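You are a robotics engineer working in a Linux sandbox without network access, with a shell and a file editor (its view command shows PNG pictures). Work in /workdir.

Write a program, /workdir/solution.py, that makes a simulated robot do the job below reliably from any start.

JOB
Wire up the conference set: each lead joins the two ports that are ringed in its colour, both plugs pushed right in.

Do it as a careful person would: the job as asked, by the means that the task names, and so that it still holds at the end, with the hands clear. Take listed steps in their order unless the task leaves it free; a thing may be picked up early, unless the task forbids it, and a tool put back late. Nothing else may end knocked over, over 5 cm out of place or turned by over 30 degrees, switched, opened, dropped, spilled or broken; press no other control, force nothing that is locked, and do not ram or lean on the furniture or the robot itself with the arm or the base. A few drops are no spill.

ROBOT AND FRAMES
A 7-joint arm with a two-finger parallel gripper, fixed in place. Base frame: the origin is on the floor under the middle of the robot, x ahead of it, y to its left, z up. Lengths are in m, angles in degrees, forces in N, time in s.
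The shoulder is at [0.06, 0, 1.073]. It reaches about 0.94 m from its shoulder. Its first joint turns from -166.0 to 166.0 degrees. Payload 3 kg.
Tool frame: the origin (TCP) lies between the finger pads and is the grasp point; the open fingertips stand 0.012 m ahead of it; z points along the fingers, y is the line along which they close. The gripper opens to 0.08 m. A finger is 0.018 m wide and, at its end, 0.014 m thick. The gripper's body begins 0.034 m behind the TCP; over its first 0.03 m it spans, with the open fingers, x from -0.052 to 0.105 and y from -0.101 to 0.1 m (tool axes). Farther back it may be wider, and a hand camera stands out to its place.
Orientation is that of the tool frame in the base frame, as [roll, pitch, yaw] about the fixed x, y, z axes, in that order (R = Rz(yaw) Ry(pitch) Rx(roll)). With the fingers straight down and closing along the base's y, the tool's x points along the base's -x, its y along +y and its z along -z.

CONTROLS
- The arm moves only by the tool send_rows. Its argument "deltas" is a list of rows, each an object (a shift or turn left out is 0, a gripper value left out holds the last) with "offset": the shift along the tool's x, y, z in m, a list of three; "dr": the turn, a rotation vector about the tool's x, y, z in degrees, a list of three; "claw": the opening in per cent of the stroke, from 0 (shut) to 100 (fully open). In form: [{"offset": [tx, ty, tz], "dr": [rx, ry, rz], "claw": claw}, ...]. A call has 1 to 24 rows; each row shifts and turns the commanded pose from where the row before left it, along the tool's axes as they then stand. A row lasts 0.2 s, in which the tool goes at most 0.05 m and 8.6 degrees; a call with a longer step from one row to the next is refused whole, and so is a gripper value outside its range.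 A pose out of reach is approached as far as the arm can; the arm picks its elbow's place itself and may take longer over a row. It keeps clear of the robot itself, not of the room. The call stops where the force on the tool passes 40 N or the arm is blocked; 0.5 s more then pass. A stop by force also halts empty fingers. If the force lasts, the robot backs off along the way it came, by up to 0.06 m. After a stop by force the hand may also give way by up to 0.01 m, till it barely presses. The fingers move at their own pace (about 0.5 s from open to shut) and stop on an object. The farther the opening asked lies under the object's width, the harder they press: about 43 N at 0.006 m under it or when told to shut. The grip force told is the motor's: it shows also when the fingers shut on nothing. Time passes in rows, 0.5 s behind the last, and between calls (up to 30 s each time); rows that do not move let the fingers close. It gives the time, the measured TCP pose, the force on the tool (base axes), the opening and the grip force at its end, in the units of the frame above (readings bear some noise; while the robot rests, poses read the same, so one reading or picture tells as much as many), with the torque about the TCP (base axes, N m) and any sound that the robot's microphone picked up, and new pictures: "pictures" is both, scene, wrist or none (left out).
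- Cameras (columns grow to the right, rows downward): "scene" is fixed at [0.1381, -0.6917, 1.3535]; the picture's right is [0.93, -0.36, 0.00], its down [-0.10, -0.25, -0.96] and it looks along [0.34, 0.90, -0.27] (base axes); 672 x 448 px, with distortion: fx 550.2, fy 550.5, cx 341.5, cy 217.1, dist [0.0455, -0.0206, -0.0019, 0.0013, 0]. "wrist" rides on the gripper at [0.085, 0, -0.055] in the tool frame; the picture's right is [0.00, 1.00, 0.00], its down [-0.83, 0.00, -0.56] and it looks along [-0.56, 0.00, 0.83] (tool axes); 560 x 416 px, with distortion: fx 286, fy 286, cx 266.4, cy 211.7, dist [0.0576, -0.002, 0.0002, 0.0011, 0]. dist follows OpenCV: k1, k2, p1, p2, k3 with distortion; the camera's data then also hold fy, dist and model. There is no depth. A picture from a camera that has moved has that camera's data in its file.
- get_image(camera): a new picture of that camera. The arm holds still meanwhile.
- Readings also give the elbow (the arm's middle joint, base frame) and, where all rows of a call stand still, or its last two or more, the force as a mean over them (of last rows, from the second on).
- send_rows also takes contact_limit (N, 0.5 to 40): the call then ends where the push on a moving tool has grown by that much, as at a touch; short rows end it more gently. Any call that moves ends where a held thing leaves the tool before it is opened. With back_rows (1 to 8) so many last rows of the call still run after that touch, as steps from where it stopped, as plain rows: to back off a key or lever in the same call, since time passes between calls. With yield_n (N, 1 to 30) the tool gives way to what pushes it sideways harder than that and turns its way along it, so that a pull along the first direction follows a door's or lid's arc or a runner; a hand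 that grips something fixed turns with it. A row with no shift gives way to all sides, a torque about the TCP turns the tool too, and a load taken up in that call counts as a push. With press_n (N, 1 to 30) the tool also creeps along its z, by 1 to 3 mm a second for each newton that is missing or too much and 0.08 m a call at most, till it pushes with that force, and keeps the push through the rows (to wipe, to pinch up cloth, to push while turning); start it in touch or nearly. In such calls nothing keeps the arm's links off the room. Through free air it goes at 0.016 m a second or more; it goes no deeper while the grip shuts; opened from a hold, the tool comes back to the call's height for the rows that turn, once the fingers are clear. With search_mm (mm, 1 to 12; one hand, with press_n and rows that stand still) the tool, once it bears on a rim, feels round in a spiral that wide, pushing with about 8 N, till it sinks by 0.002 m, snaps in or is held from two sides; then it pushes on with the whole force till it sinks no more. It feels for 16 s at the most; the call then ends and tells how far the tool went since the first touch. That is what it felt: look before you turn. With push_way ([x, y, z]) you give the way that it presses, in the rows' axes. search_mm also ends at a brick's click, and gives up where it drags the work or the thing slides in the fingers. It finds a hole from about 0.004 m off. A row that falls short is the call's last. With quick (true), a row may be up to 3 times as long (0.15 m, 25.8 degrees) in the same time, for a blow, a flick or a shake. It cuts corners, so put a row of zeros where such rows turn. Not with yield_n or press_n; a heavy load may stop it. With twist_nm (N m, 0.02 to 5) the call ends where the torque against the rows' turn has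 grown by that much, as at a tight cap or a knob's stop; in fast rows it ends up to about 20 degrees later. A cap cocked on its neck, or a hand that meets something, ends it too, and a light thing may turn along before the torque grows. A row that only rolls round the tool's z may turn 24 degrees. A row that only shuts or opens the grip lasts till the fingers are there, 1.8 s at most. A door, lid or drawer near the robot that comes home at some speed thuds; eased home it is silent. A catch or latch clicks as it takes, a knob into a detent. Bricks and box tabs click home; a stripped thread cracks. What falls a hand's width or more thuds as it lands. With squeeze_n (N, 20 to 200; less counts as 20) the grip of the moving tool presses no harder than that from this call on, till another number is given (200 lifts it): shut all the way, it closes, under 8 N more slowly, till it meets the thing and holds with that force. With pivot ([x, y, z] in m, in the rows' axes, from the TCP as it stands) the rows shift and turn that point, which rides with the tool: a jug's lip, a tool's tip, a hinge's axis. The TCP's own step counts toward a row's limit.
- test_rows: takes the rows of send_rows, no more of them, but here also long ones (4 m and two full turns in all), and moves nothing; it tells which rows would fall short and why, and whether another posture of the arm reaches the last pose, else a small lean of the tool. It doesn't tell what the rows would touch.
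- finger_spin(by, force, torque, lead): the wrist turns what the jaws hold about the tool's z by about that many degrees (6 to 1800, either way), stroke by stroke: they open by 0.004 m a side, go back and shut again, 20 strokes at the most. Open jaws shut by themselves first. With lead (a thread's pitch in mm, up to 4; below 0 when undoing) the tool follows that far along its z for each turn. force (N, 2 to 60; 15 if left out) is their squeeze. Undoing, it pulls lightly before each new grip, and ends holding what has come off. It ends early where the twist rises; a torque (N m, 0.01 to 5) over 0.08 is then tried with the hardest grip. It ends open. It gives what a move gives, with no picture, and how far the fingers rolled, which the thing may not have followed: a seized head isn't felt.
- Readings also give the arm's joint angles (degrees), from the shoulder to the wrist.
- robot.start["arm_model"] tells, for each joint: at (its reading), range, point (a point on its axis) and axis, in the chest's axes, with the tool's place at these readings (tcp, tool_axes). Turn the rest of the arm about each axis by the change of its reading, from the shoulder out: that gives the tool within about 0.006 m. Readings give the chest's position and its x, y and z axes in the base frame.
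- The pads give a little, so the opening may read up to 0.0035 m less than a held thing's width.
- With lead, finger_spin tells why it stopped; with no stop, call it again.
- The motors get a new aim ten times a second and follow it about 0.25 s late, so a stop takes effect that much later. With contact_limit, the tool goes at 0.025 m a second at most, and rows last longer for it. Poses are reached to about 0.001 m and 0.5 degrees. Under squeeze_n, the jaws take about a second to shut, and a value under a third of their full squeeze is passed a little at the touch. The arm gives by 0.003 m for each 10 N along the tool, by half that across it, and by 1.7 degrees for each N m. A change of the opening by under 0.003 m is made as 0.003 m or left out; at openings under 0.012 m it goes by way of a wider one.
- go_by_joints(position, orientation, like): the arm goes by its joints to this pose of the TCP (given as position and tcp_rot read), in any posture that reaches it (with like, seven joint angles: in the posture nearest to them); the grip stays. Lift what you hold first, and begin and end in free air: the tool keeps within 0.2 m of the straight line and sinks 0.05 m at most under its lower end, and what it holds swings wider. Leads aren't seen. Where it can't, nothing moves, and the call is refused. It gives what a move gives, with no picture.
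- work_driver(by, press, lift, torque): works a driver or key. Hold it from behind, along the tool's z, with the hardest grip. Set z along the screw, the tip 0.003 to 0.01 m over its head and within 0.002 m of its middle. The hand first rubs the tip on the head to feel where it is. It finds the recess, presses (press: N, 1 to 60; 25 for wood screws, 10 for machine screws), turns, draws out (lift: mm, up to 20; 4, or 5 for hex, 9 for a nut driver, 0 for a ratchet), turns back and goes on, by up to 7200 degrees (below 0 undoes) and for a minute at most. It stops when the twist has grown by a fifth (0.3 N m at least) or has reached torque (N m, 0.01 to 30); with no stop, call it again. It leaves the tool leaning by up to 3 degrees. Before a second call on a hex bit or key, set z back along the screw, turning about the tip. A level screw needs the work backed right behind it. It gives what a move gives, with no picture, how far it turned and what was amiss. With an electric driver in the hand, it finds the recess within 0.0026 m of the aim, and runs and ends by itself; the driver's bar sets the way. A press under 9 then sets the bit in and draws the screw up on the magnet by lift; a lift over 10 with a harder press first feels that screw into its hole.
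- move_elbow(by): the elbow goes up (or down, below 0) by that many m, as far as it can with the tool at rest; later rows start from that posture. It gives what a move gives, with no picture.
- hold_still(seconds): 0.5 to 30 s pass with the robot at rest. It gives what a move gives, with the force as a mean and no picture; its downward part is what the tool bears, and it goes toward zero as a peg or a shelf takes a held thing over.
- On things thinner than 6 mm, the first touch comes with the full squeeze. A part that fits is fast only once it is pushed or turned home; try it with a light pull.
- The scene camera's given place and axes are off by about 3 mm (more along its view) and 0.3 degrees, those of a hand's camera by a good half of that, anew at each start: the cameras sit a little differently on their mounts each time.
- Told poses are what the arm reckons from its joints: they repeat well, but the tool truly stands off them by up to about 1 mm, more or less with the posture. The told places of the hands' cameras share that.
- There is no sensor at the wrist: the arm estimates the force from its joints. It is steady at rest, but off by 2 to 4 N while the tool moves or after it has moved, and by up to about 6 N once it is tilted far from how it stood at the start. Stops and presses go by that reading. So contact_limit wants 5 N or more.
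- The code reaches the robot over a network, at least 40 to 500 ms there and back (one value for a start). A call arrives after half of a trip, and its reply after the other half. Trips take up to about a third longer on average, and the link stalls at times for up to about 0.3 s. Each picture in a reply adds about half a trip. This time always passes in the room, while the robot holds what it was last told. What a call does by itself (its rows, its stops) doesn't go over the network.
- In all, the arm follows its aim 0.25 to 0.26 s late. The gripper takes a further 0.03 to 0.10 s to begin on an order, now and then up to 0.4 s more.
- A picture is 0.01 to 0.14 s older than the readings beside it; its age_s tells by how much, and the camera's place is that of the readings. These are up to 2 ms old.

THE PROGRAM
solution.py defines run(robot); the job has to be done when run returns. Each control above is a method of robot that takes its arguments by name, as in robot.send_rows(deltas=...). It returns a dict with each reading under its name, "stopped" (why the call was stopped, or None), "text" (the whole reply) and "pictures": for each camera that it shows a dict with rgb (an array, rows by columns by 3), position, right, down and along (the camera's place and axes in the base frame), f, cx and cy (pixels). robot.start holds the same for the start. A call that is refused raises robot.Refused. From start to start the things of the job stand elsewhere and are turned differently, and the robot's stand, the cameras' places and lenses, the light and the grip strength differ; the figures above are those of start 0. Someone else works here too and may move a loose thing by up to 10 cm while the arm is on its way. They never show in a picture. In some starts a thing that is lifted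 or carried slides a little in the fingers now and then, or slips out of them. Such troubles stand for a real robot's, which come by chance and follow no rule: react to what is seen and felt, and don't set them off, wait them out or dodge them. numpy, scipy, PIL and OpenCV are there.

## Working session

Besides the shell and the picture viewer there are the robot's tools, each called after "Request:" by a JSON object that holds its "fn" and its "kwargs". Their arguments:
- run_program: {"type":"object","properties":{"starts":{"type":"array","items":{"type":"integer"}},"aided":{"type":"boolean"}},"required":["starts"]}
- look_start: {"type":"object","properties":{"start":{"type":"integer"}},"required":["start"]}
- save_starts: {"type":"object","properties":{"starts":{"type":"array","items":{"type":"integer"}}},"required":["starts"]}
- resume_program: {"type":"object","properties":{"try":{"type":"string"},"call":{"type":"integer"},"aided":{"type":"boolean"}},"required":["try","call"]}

Start 0 reads:
clock: 0.0
position: [0.3841, 0.1568, 1.2285]
tcp_rot: [-179.9, 0.1, -179.7]
force: [0.0, 0.0, 0.0]
torque: [0.0, 0.0, 0.0]
opening: 0.0799
grip_force: 0.1
joint angles: [20.1, -35.7, 4.2, 129.3, 2.3, 86.2, 23.0]
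elbow: [-0.0519, -0.0351, 1.3781]
chest position: [-0.0001, 0.0001, 1.0731]
chest axes: [[1.0, -0.0002, 0.0], [0.0002, 1.0, 0.0], [0.0, 0.0, 1.0]]
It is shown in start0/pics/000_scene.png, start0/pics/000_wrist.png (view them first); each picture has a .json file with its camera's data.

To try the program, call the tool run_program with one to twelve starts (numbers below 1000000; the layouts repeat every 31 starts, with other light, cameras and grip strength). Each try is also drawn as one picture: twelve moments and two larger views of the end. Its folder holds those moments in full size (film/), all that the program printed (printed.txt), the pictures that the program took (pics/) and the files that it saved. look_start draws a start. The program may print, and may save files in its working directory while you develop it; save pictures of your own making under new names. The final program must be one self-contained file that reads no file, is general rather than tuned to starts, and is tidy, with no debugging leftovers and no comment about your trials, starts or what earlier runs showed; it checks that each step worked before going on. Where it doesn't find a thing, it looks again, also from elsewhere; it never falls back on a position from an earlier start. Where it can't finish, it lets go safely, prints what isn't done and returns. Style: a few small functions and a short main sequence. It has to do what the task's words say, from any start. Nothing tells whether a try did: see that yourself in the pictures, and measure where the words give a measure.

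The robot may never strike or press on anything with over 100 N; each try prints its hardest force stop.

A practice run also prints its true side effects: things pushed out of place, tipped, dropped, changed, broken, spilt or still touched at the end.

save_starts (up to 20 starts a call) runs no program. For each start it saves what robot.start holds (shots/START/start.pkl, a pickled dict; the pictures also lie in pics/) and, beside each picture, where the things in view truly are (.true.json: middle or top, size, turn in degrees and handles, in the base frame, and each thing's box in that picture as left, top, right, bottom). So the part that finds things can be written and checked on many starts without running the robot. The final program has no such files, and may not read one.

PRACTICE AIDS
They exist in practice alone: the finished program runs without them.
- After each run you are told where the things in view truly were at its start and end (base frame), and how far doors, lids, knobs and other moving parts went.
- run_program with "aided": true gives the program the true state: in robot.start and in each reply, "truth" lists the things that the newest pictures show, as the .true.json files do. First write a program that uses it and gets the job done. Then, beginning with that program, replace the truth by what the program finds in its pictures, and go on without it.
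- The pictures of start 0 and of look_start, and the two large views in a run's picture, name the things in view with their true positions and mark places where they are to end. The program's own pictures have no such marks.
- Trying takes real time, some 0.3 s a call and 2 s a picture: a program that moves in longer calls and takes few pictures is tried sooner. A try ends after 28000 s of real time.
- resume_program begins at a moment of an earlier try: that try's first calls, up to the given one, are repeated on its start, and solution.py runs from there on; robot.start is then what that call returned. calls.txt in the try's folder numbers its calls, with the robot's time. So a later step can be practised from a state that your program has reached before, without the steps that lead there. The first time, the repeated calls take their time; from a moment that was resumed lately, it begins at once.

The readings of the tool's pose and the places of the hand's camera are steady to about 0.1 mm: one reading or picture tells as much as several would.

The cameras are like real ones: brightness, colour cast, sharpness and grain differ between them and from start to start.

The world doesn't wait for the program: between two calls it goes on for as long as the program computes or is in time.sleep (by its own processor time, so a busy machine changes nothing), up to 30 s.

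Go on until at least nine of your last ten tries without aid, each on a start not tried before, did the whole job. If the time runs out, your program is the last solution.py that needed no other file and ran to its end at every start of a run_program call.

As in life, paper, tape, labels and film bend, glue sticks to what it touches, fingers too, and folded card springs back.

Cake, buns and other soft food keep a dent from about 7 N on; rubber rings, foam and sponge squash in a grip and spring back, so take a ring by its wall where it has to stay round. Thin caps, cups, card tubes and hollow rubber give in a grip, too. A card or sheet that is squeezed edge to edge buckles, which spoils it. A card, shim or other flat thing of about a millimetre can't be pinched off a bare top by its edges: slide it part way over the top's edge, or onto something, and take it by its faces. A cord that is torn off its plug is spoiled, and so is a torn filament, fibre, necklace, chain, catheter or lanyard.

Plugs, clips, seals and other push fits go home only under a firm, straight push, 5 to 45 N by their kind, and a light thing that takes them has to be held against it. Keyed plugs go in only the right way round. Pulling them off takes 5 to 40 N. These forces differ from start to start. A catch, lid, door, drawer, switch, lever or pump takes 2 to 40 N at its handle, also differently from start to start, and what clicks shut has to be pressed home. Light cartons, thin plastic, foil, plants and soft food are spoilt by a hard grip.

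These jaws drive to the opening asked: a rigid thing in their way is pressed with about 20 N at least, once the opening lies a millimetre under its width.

```bash
cd /workdir; ls -laR . | head -50; cat start0/pics/*.json; nproc; free -g; python3 -c "import cv2, scipy, numpy; print(cv2.__version__, scipy.__version__, numpy.__version__)"
```

```text
.:
total 16
drwxr-xr-x  4 agent agent 4096 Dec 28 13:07 .
drwxr-xr-x 22 root  root  4096 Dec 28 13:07 ..
drwxr-xr-x  2 agent agent 4096 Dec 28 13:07 pics
drwxr-xr-x  3 agent agent 4096 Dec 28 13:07 start0

./pics:
total 8
drwxr-xr-x 2 agent agent 4096 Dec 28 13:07 .
drwxr-xr-x 4 agent agent 4096 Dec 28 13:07 ..

./start0:
total 12
drwxr-xr-x 3 agent agent 4096 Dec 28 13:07 .
drwxr-xr-x 4 agent agent 4096 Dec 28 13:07 ..
drwxr-xr-x 2 agent agent 4096 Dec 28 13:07 pics

./start0/pics:
total 788
drwxr-xr-x 2 agent agent   4096 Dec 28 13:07 .
drwxr-xr-x 3 agent agent   4096 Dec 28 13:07 ..
-rw-r--r-- 1 agent agent    276 Jan  1  1970 000_scene.json
-rw-r--r-- 1 agent agent 462430 Jan  1  1970 000_scene.png
-rw-r--r-- 1 agent agent    271 Jan  1  1970 000_wrist.json
-rw-r--r-- 1 agent agent 323595 Jan  1  1970 000_wrist.png
{"position": [0.1381, -0.6917, 1.3535], "right": [0.9335, -0.3585, 0.0], "down": [-0.0979, -0.2549, -0.962], "along": [0.3449, 0.898, -0.2731], "f": 550.2, "cx": 341.5, "cy": 217.1, "fy": 550.5, "dist": [0.0455, -0.0206, -0.0019, 0.0013, 0], "model": "radial", "age_s": 0.037}{"position": [0.2993, 0.156, 1.2837], "right": [-0.0051, 1.0, -0.0011], "down": [0.8252, 0.0048, 0.5649], "along": [0.5649, 0.002, -0.8252], "f": 286.0, "cx": 266.4, "cy": 211.7, "fy": 286.0, "dist": [0.0576, -0.002, 0.0002, 0.0011, 0], "model": "radial", "age_s": 0.018}2
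               total        used        free      shared  buff/cache   available
Mem:               3           0           3           0           0           3
Swap:              0           0           0
4.12.0 1.16.1 2.3.5
```

View /workdir/start0/pics/000_scene.png

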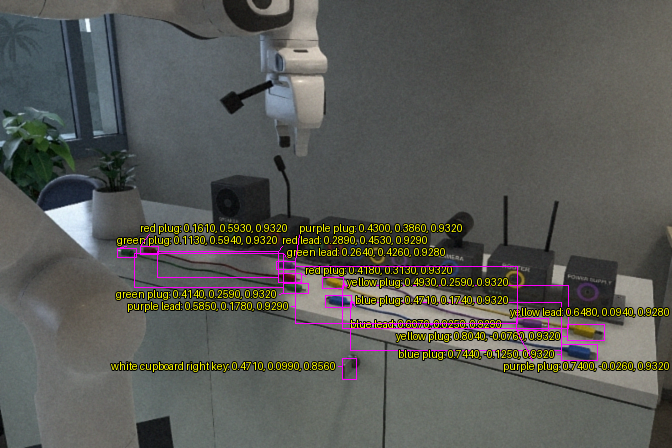

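View /workdir/start0/pics/000_wrist.png

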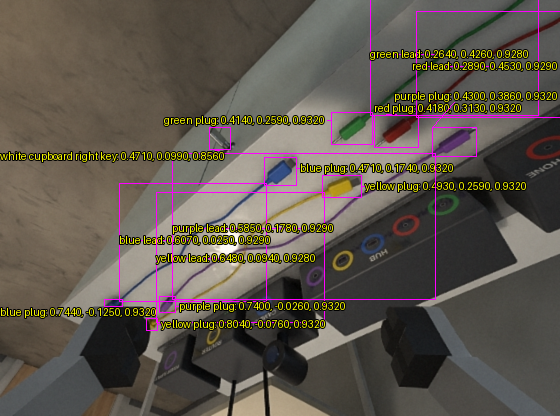

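Request:
{"fn": "save_starts", "kwargs": {"starts": [0,1,2,3,4,5,6,7,8,9,10,11,12,13,14,15]}}

```text
shots/0: start.pkl, pics/000_scene.true.json, pics/000_wrist.true.json
shots/1: start.pkl, pics/000_scene.true.json, pics/000_wrist.true.json
shots/2: start.pkl, pics/000_scene.true.json, pics/000_wrist.true.json
shots/3: start.pkl, pics/000_scene.true.json, pics/000_wrist.true.json
shots/4: start.pkl, pics/000_scene.true.json, pics/000_wrist.true.json
shots/5: start.pkl, pics/000_scene.true.json, pics/000_wrist.true.json
shots/6: start.pkl, pics/000_scene.true.json, pics/000_wrist.true.json
shots/7: start.pkl, pics/000_scene.true.json, pics/000_wrist.true.json
shots/8: start.pkl, pics/000_scene.true.json, pics/000_wrist.true.json
shots/9: start.pkl, pics/000_scene.true.json, pics/000_wrist.true.json
shots/10: start.pkl, pics/000_scene.true.json, pics/000_wrist.true.json
shots/11: start.pkl, pics/000_scene.true.json, pics/000_wrist.true.json
shots/12: start.pkl, pics/000_scene.true.json, pics/000_wrist.true.json
shots/13: start.pkl, pics/000_scene.true.json, pics/000_wrist.true.json
shots/14: start.pkl, pics/000_scene.true.json, pics/000_wrist.true.json
shots/15: start.pkl, pics/000_scene.true.json, pics/000_wrist.true.json
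```

Request:
{"fn": "save_starts", "kwargs": {"starts": [16,17,18,19,20,21,22,23,24,25,26,27,28,29,30]}}

```text
shots/16: start.pkl, pics/000_scene.true.json, pics/000_wrist.true.json
shots/17: start.pkl, pics/000_scene.true.json, pics/000_wrist.true.json
shots/18: start.pkl, pics/000_scene.true.json, pics/000_wrist.true.json
shots/19: start.pkl, pics/000_scene.true.json, pics/000_wrist.true.json
shots/20: start.pkl, pics/000_scene.true.json, pics/000_wrist.true.json
shots/21: start.pkl, pics/000_scene.true.json, pics/000_wrist.true.json
shots/22: start.pkl, pics/000_scene.true.json, pics/000_wrist.true.json
shots/23: start.pkl, pics/000_scene.true.json, pics/000_wrist.true.json
shots/24: start.pkl, pics/000_scene.true.json, pics/000_wrist.true.json
shots/25: start.pkl, pics/000_scene.true.json, pics/000_wrist.true.json
shots/26: start.pkl, pics/000_scene.true.json, pics/000_wrist.true.json
shots/27: start.pkl, pics/000_scene.true.json, pics/000_wrist.true.json
shots/28: start.pkl, pics/000_scene.true.json, pics/000_wrist.true.json
shots/29: start.pkl, pics/000_scene.true.json, pics/000_wrist.true.json
shots/30: start.pkl, pics/000_scene.true.json, pics/000_wrist.true.json
```

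```bash
cd /workdir; ls -R shots/0; cat shots/0/pics/000_scene.true.json; echo; cat shots/0/pics/000_wrist.true.json; python3 -c "
import pickle
d=pickle.load(open('shots/0/start.pkl','rb'))
for k,v in d.items():
    if k=='pictures':
        for c,p in v.items():
            print(c,{a:(b if a!='rgb' else b.shape) for a,b in p.items()})
    else: print(k,v)
"
```

```text
shots/0:
pics
start.pkl

shots/0/pics:
000_scene.json
000_scene.png
000_scene.true.json
000_wrist.json
000_wrist.png
000_wrist.true.json
{"time_s": 0.0, "things": [{"name": "green lead", "centre": [0.264, 0.426, 0.928], "corners": [[0.13, 0.575, 0.932], [0.397, 0.277, 0.932], [0.397, 0.277, 0.932], [0.13, 0.575, 0.932]], "top_z": 0.932, "box": [134, 253, 283, 287]}, {"name": "green plug", "centre": [0.113, 0.594, 0.932], "size": [0.013, 0.013, 0.054], "yaw": 42.0, "tilt": 90, "foot_top_z": [0.926, 0.939], "box": [117, 248, 136, 257]}, {"name": "green plug", "centre": [0.414, 0.259, 0.932], "size": [0.013, 0.013, 0.054], "yaw": -138.0, "tilt": 90, "foot_top_z": [0.926, 0.939], "box": [283, 283, 308, 293]}, {"name": "blue lead", "centre": [0.607, 0.025, 0.929], "corners": [[0.486, 0.158, 0.932], [0.729, -0.108, 0.932], [0.729, -0.108, 0.932], [0.486, 0.158, 0.932]], "top_z": 0.932, "box": [350, 302, 561, 350]}, {"name": "blue plug", "centre": [0.471, 0.174, 0.932], "size": [0.019, 0.013, 0.049], "yaw": 42.0, "tilt": 90, "foot_top_z": [0.926, 0.939], "box": [325, 295, 351, 307]}, {"name": "blue plug", "centre": [0.744, -0.125, 0.932], "size": [0.019, 0.013, 0.049], "yaw": -138.0, "tilt": 90, "foot_top_z": [0.926, 0.939], "box": [561, 344, 597, 360]}, {"name": "red lead", "centre": [0.289, 0.453, 0.929], "corners": [[0.178, 0.574, 0.932], [0.401, 0.331, 0.932], [0.401, 0.331, 0.932], [0.178, 0.574, 0.932]],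 "top_z": 0.932, "box": [157, 251, 278, 277]}, {"name": "red plug", "centre": [0.161, 0.593, 0.932], "size": [0.013, 0.013, 0.054], "yaw": 43.0, "tilt": 90, "foot_top_z": [0.926, 0.939], "box": [140, 246, 158, 254]}, {"name": "red plug", "centre": [0.418, 0.313, 0.932], "size": [0.013, 0.013, 0.054], "yaw": -137.0, "tilt": 90, "foot_top_z": [0.926, 0.939], "box": [278, 273, 301, 282]}, {"name": "yellow lead", "centre": [0.648, 0.094, 0.928], "corners": [[0.504, 0.237, 0.932], [0.504, 0.237, 0.932], [0.79, -0.056, 0.932], [0.79, -0.056, 0.932]], "top_z": 0.932, "box": [342, 285, 568, 328]}, {"name": "yellow plug", "centre": [0.493, 0.259, 0.932], "size": [0.019, 0.013, 0.053], "yaw": 27.0, "tilt": 90, "foot_top_z": [0.926, 0.939], "box": [322, 277, 343, 288]}, {"name": "yellow plug", "centre": [0.804, -0.076, 0.932], "size": [0.019, 0.013, 0.053], "yaw": -147.0, "tilt": 90, "foot_top_z": [0.926, 0.939], "box": [567, 324, 604, 340]}, {"name": "purple lead", "centre": [0.585, 0.178, 0.929], "corners": [[0.446, 0.369, 0.932], [0.722, -0.012, 0.932], [0.722, -0.012, 0.932], [0.446, 0.369, 0.932]], "top_z": 0.932, "box": [295, 266, 517, 323]}, {"name": "purple plug", "centre": [0.43, 0.386, 0.932], "size": [0.013, 0.013, 0.05], "yaw": 42.0, "tilt": 90, "foot_top_z": [0.926, 0.939], "box": [276, 261, 295, 269]}, {"name": "purple plug", "centre": [0.74, -0.026, 0.932], "size": [0.013, 0.013, 0.05], "yaw": -129.0, "tilt": 90, "foot_top_z": [0.926, 0.939], "box": [516, 318, 548, 330]}, {"name": "white cupboard right key", "centre": [0.471, 0.099, 0.856], "handles": [[0.451, 0.082, 0.85]], "moves": "turns", "axis": [0.75, 0.66, 0.0], "pivot": [0.472, 0.1, 0.85], "now": 0.0, "shut_open": [0.0, 90.0], "box": [342, 358, 356, 379]}]}
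{"time_s": 0.0, "things": [{"name": "green lead", "centre": [0.264, 0.426, 0.928], "corners": [[0.13, 0.575, 0.932], [0.397, 0.277, 0.932], [0.397, 0.277, 0.932], [0.13, 0.575, 0.932]], "top_z": 0.932, "box": [370, -11, 538, 115]}, {"name": "green plug", "centre": [0.113, 0.594, 0.932], "size": [0.013, 0.013, 0.054], "yaw": 42.0, "tilt": 90, "foot_top_z": [0.926, 0.939]}, {"name": "green plug", "centre": [0.414, 0.259, 0.932], "size": [0.013, 0.013, 0.054], "yaw": -138.0, "tilt": 90, "foot_top_z": [0.926, 0.939], "box": [331, 112, 372, 144]}, {"name": "blue lead", "centre": [0.607, 0.025, 0.929], "corners": [[0.486, 0.158, 0.932], [0.729, -0.108, 0.932], [0.729, -0.108, 0.932], [0.486, 0.158, 0.932]], "top_z": 0.932, "box": [119, 183, 266, 301]}, {"name": "blue plug", "centre": [0.471, 0.174, 0.932], "size": [0.019, 0.013, 0.049], "yaw": 42.0, "tilt": 90, "foot_top_z": [0.926, 0.939], "box": [264, 157, 296, 185]}, {"name": "blue plug", "centre": [0.744, -0.125, 0.932], "size": [0.019, 0.013, 0.049], "yaw": -138.0, "tilt": 90, "foot_top_z": [0.926, 0.939], "box": [104, 299, 122, 306]}, {"name": "red lead", "centre": [0.289, 0.453, 0.929], "corners": [[0.178, 0.574, 0.932], [0.401, 0.331, 0.932], [0.401, 0.331, 0.932], [0.178, 0.574, 0.932]], "top_z": 0.932, "box": [416, 11, 569, 117]}, {"name": "red plug", "centre": [0.161, 0.593, 0.932], "size": [0.013, 0.013, 0.054], "yaw": 43.0, "tilt": 90, "foot_top_z": [0.926, 0.939]}, {"name": "red plug", "centre": [0.418, 0.313, 0.932], "size": [0.013, 0.013, 0.054], "yaw": -137.0, "tilt": 90, "foot_top_z": [0.926, 0.939], "box": [374, 115, 418, 147]}, {"name": "yellow lead", "centre": [0.648, 0.094, 0.928], "corners": [[0.504, 0.237, 0.932], [0.504, 0.237, 0.932], [0.79, -0.056, 0.932], [0.79, -0.056, 0.932]], "top_z": 0.932, "box":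 [156, 192, 324, 322]}, {"name": "yellow plug", "centre": [0.493, 0.259, 0.932], "size": [0.019, 0.013, 0.053], "yaw": 27.0, "tilt": 90, "foot_top_z": [0.926, 0.939], "box": [322, 175, 361, 197]}, {"name": "yellow plug", "centre": [0.804, -0.076, 0.932], "size": [0.019, 0.013, 0.053], "yaw": -147.0, "tilt": 90, "foot_top_z": [0.926, 0.939], "box": [146, 318, 157, 330]}, {"name": "purple lead", "centre": [0.585, 0.178, 0.929], "corners": [[0.446, 0.369, 0.932], [0.722, -0.012, 0.932], [0.722, -0.012, 0.932], [0.446, 0.369, 0.932]], "top_z": 0.932, "box": [172, 153, 435, 299]}, {"name": "purple plug", "centre": [0.43, 0.386, 0.932], "size": [0.013, 0.013, 0.05], "yaw": 42.0, "tilt": 90, "foot_top_z": [0.926, 0.939], "box": [432, 127, 476, 156]}, {"name": "purple plug", "centre": [0.74, -0.026, 0.932], "size": [0.013, 0.013, 0.05], "yaw": -129.0, "tilt": 90, "foot_top_z": [0.926, 0.939], "box": [159, 296, 175, 312]}, {"name": "white cupboard right key", "centre": [0.471, 0.099, 0.856], "handles": [[0.451, 0.082, 0.85]], "moves": "turns", "axis": [0.75, 0.66, 0.0], "pivot": [0.472, 0.1, 0.85], "now": 0.0, "shut_open": [0.0, 90.0], "box": [209, 127, 230, 149]}]}stopped None
text clock: 0.0
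position: [0.3841, 0.1568, 1.2285]
tcp_rot: [-179.9, 0.1, -179.7]
force: [0.0, 0.0, 0.0]
torque: [0.0, 0.0, 0.0]
opening: 0.0799
grip_force: 0.1
joint angles: [20.1, -35.7, 4.2, 129.3, 2.3, 86.2, 23.0]
elbow: [-0.0519, -0.0351, 1.3781]
chest position: [-0.0001, 0.0001, 1.0731]
chest axes: [[1.0, -0.0002, 0.0], [0.0002, 1.0, 0.0], [0.0, 0.0, 1.0]]
clock 0.0
position [0.3841, 0.1568, 1.2285]
tcp_rot [-179.9, 0.1, -179.7]
force [0.0, 0.0, 0.0]
torque [0.0, 0.0, 0.0]
opening 0.0799
grip_force 0.1
joint angles [20.1, -35.7, 4.2, 129.3, 2.3, 86.2, 23.0]
elbow [-0.0519, -0.0351, 1.3781]
chest position [-0.0001, 0.0001, 1.0731]
chest axes [[1.0, -0.0002, 0.0], [0.0002, 1.0, 0.0], [0.0, 0.0, 1.0]]
scene {'position': array([ 0.1381, -0.6917,  1.3535]), 'right': array([ 0.9335, -0.3585,  0.    ]), 'down': array([-0.0979, -0.2549, -0.962 ]), 'along': array([ 0.3449,  0.898 , -0.2731]), 'f': 550.2, 'cx': 341.5, 'cy': 217.1, 'fy': 550.5, 'dist': array([ 0.0455, -0.0206, -0.0019,  0.0013,  0.    ]), 'model': 'radial', 'age_s': 0.037, 'rgb': (448, 672, 3)}
wrist {'position': array([0.2993, 0.156 , 1.2837]), 'right': array([-0.0051,  1.    , -0.0011]), 'down': array([0.8252, 0.0048, 0.5649]), 'along': array([ 0.5649,  0.002 , -0.8252]), 'f': 286.0, 'cx': 266.4, 'cy': 211.7, 'fy': 286.0, 'dist': array([ 0.0576, -0.002 ,  0.0002,  0.0011,  0.    ]), 'model': 'radial', 'age_s': 0.018, 'rgb': (416, 560, 3)}
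arm_model {'at': [20.06, -35.69, 4.19, 129.29, 2.34, 86.25, 23.04], 'range': [[-164.0, 164.0], [-99.0, 99.0], [-164.0, 164.0], [6.0, 174.0], [-164.0, 164.0], [-33.0, 179.0], [-209.0, 119.0]], 'point': [[0.06, 0.0, 0.0], [0.06, 0.0, 0.0], [-0.1132, -0.0632, 0.2566], [-0.0525, -0.0347, 0.3046], [0.3029, 0.1223, 0.3624], [0.3029, 0.1223, 0.3624], [0.384, 0.157, 0.2555]], 'axis': [[0.0, 0.0, 1.0], [-0.343, 0.9394, 0.0], [-0.5481, -0.2001, 0.8121], [-0.3977, 0.9165, -0.0426], [0.9166, 0.3948, -0.0639], [-0.3957, 0.9184, -0.0019], [0.0022, -0.0011, -1.0]], 'slides': [False, False, False, False, False, False, False], 'tcp': [0.3842, 0.1568, 0.1555], 'tool_axes': [[-1.0, -0.0048, -0.0022], [-0.0048, 1.0, -0.0011], [0.0022, -0.0011, -1.0]]}
```

```bash
cd /workdir; mkdir -p dev viz; cat > dev/mont.py <<'E'
import pickle,sys,numpy as np,cv2
def load(s): return pickle.load(open(f'/workdir/shots/{s}/start.pkl','rb'))
if __name__=='__main__':
    ss=[int(a) for a in sys.argv[2:]]
    rows=[]
    for s in ss:
        d=load(s)
        a=d['pictures']['scene']['rgb'];b=d['pictures']['wrist']['rgb']
        b=cv2.copyMakeBorder(b,0,a.shape[0]-b.shape[0],0,0,cv2.BORDER_CONSTANT)
        r=np.hstack([a,b])[:,:,::-1].copy()
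        cv2.putText(r,str(s),(5,25),0,0.8,(0,255,255),2)
        rows.append(r)
    cv2.imwrite(sys.argv[1],np.vstack(rows))
E
python3 dev/mont.py viz/m0.png 0 1 2;python3 dev/mont.py viz/m1.png 3 4 5; python3 dev/mont.py viz/m2.png 6 7 8
```

```text
(no output)
```

View /workdir/viz/m0.png

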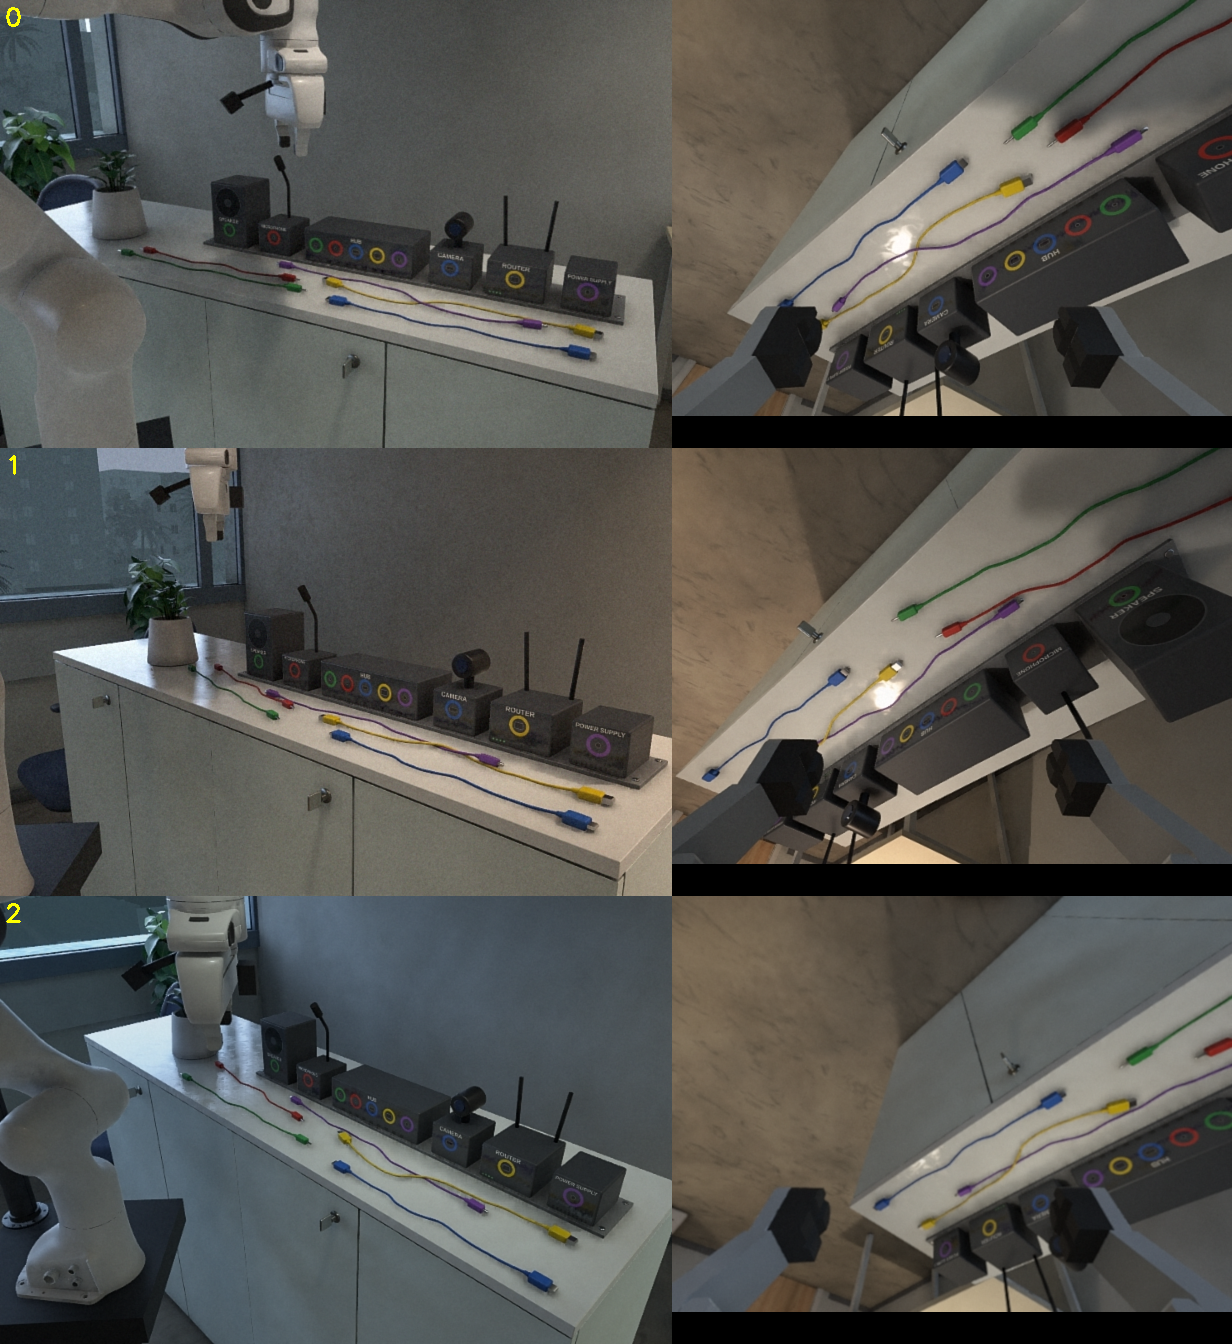

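View /workdir/viz/m1.png

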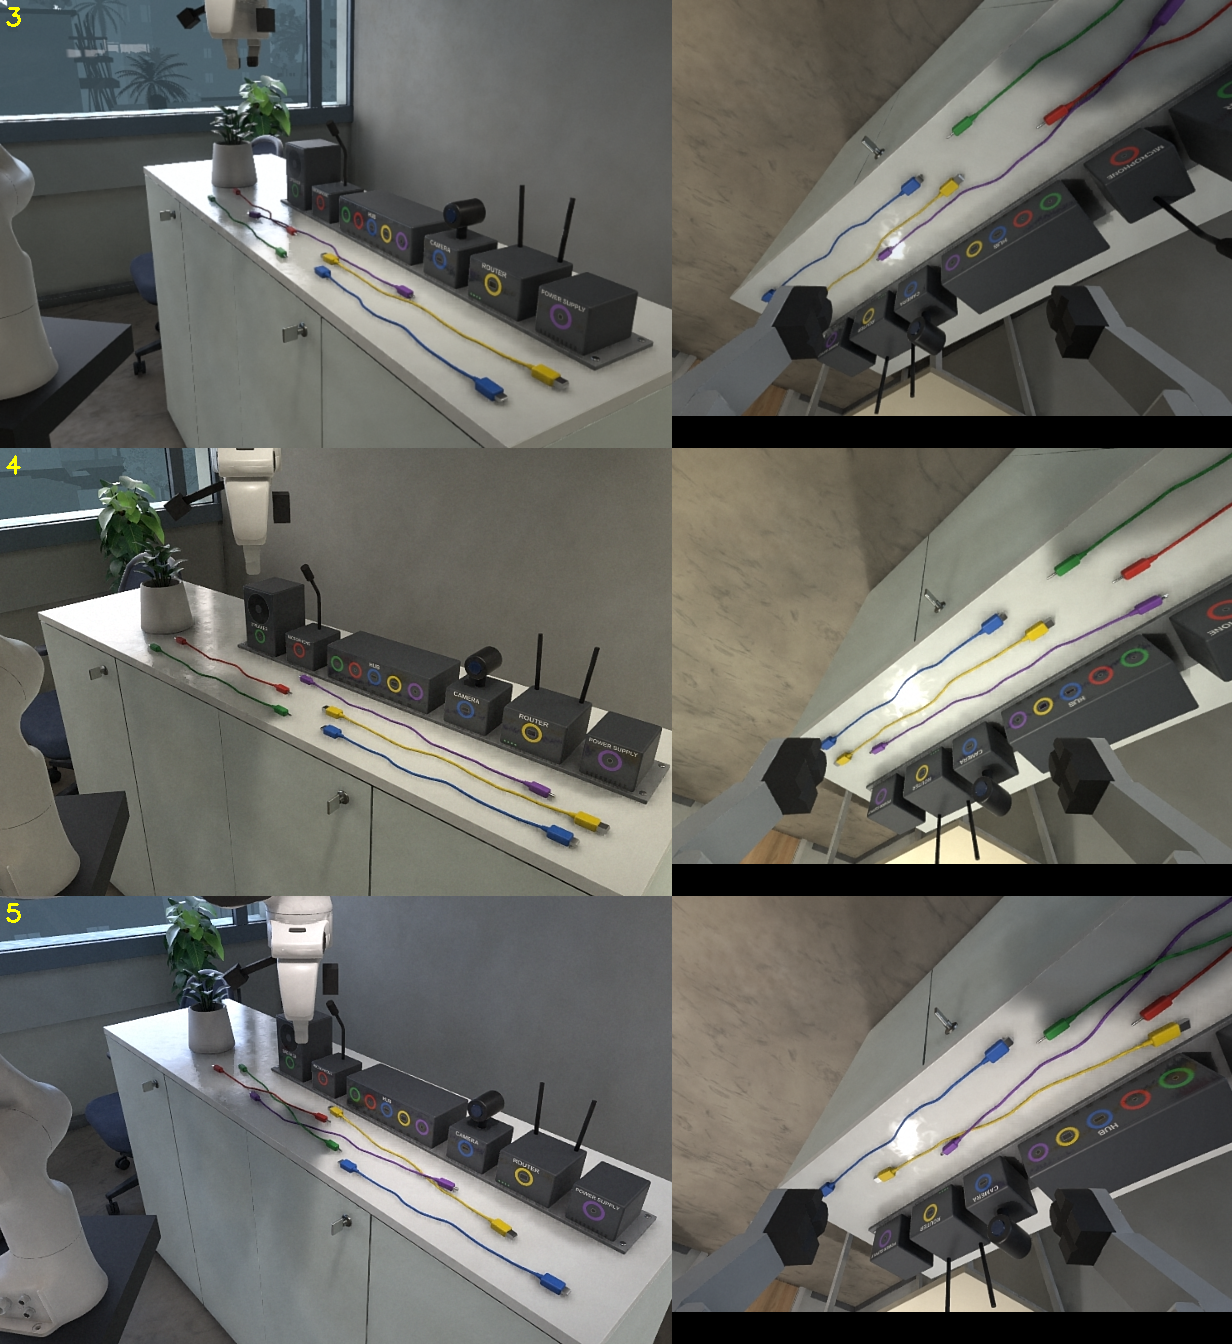

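View /workdir/viz/m2.png

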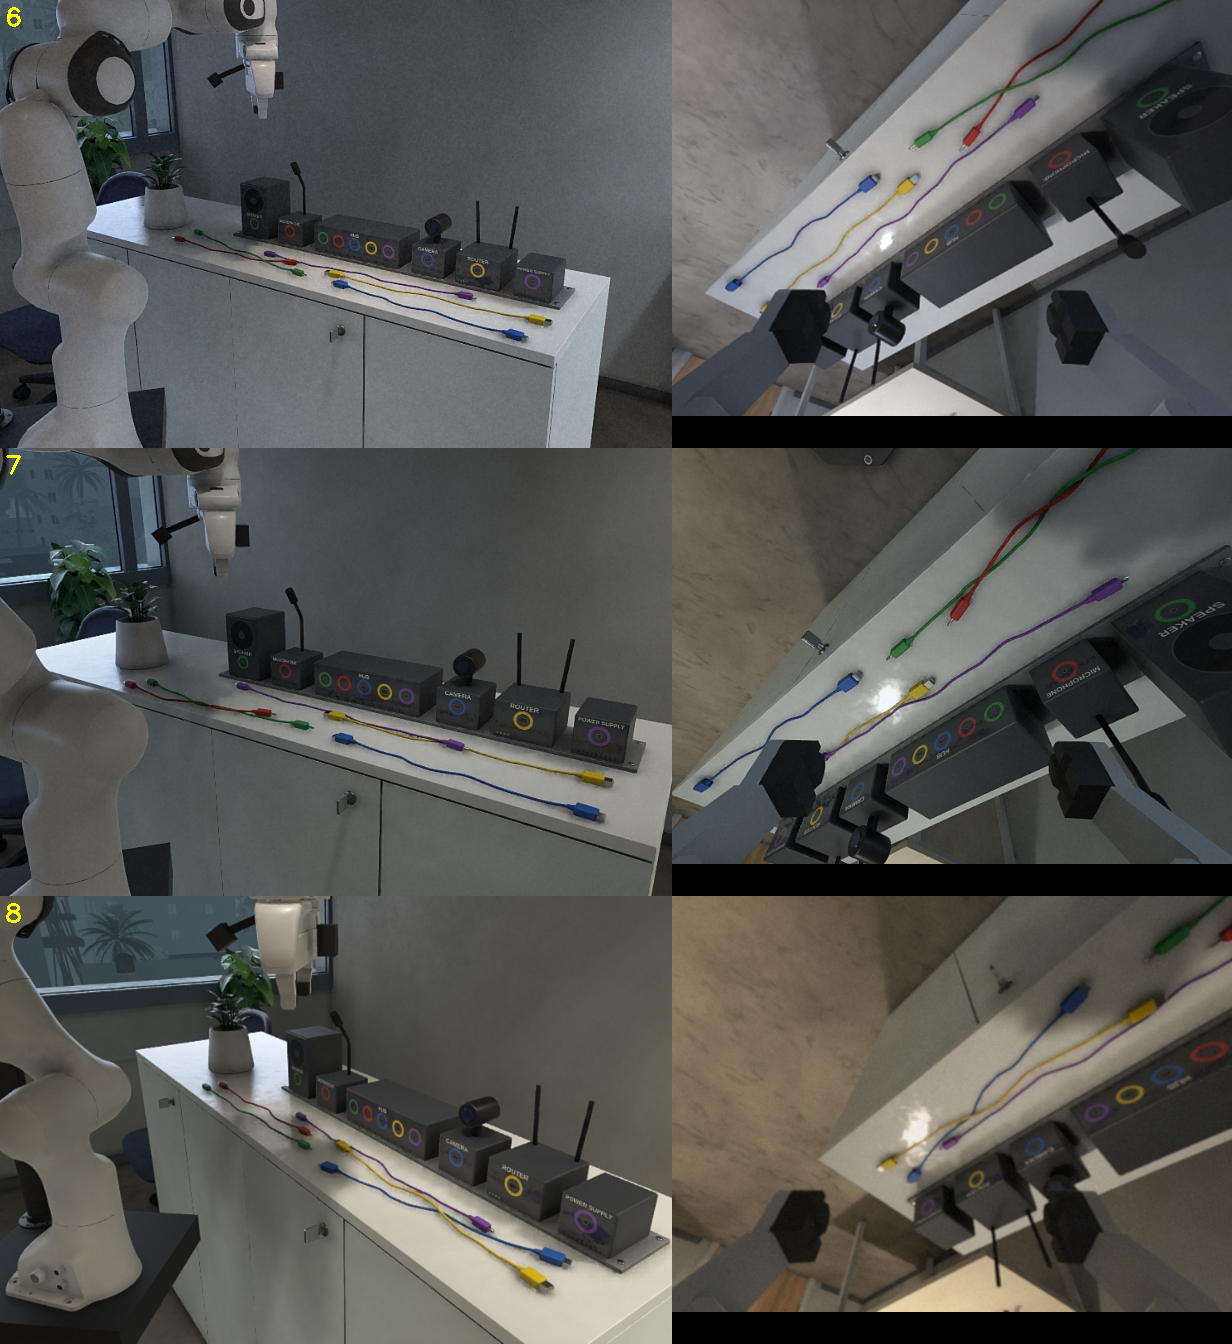

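```bash
cd /workdir; cat > dev/stats.py <<'E'
import json,pickle,numpy as np
for s in range(31):
    d=pickle.load(open(f'shots/{s}/start.pkl','rb'))
    t=json.load(open(f'shots/{s}/pics/000_scene.true.json'))['things']
    t2=json.load(open(f'shots/{s}/pics/000_wrist.true.json'))['things']
    names=set(x['name'] for x in t+t2 if 'plug' not in x['name'] and 'lead' not in x['name'])
    key=[x for x in t if 'right key' in x['name']]
    k=key[0] if key else None
    print(s,d['position'],d['tcp_rot'],d['chest position'],names if len(names)>1 else '', k and (k['centre'],k['axis']))
    ax=np.array(k['axis']);ax/=np.linalg.norm(ax); u=np.array([ax[1],-ax[0],0]);o=np.array(k['pivot'])
    a0=np.degrees(np.arctan2(ax[1],ax[0]))
    print('    ',' '.join('%s(%.3f,%.3f,%.3f,%d)'%(x['name'][0],(np.array(x['centre'])-o)@u,(np.array(x['centre'])-o)@ax,x['centre'][2],(x['yaw']-a0+90)%180-90) for x in t if 'plug' in x['name']))
E
python3 dev/stats.py
```

```text
0 [0.3841, 0.1568, 1.2285] [-179.9, 0.1, -179.7] [-0.0001, 0.0001, 1.0731]  ([0.471, 0.099, 0.856], [0.75, 0.66, 0.0])
     g(-0.608,0.057,0.932,0) g(-0.158,0.061,0.932,0) b(-0.056,0.048,0.932,0) b(0.349,0.056,0.932,0) r(-0.576,0.092,0.932,1) r(-0.196,0.100,0.932,1) y(-0.105,0.121,0.932,-14) y(0.351,0.133,0.932,-8) p(-0.242,0.157,0.932,0) p(0.272,0.118,0.932,9)
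1 [0.3925, 0.2852, 1.2629] [180.0, 0.0, 179.9] [-0.0, -0.0, 1.0731]  NoneTraceback (most recent call last):
  File "/workdir/dev/stats.py", line 10, in <module>
    ax=np.array(k['axis']);ax/=np.linalg.norm(ax); u=np.array([ax[1],-ax[0],0]);o=np.array(k['pivot'])
                ~^^^^^^^^
TypeError: 'NoneType' object is not subscriptable
```

```bash
cd /workdir; cat > dev/mont2.py <<'E'
import pickle,sys,numpy as np,cv2
from mont import load
ims=[]
for s in range(9,31):
    d=load(s)
    a=d['pictures']['scene']['rgb'][100:420,60:,::-1].copy()
    cv2.putText(a,str(s),(5,25),0,0.8,(0,255,255),2)
    ims.append(a)
ims+= [ims[0]*0]*2
for k in range(2):
    cv2.imwrite(f'/workdir/viz/s{k}.png',np.vstack([np.hstack(ims[12*k+3*i:12*k+3*i+3]) for i in range(4)]))
E
cd dev; python3 mont2.py
```

```text
(no output)
```

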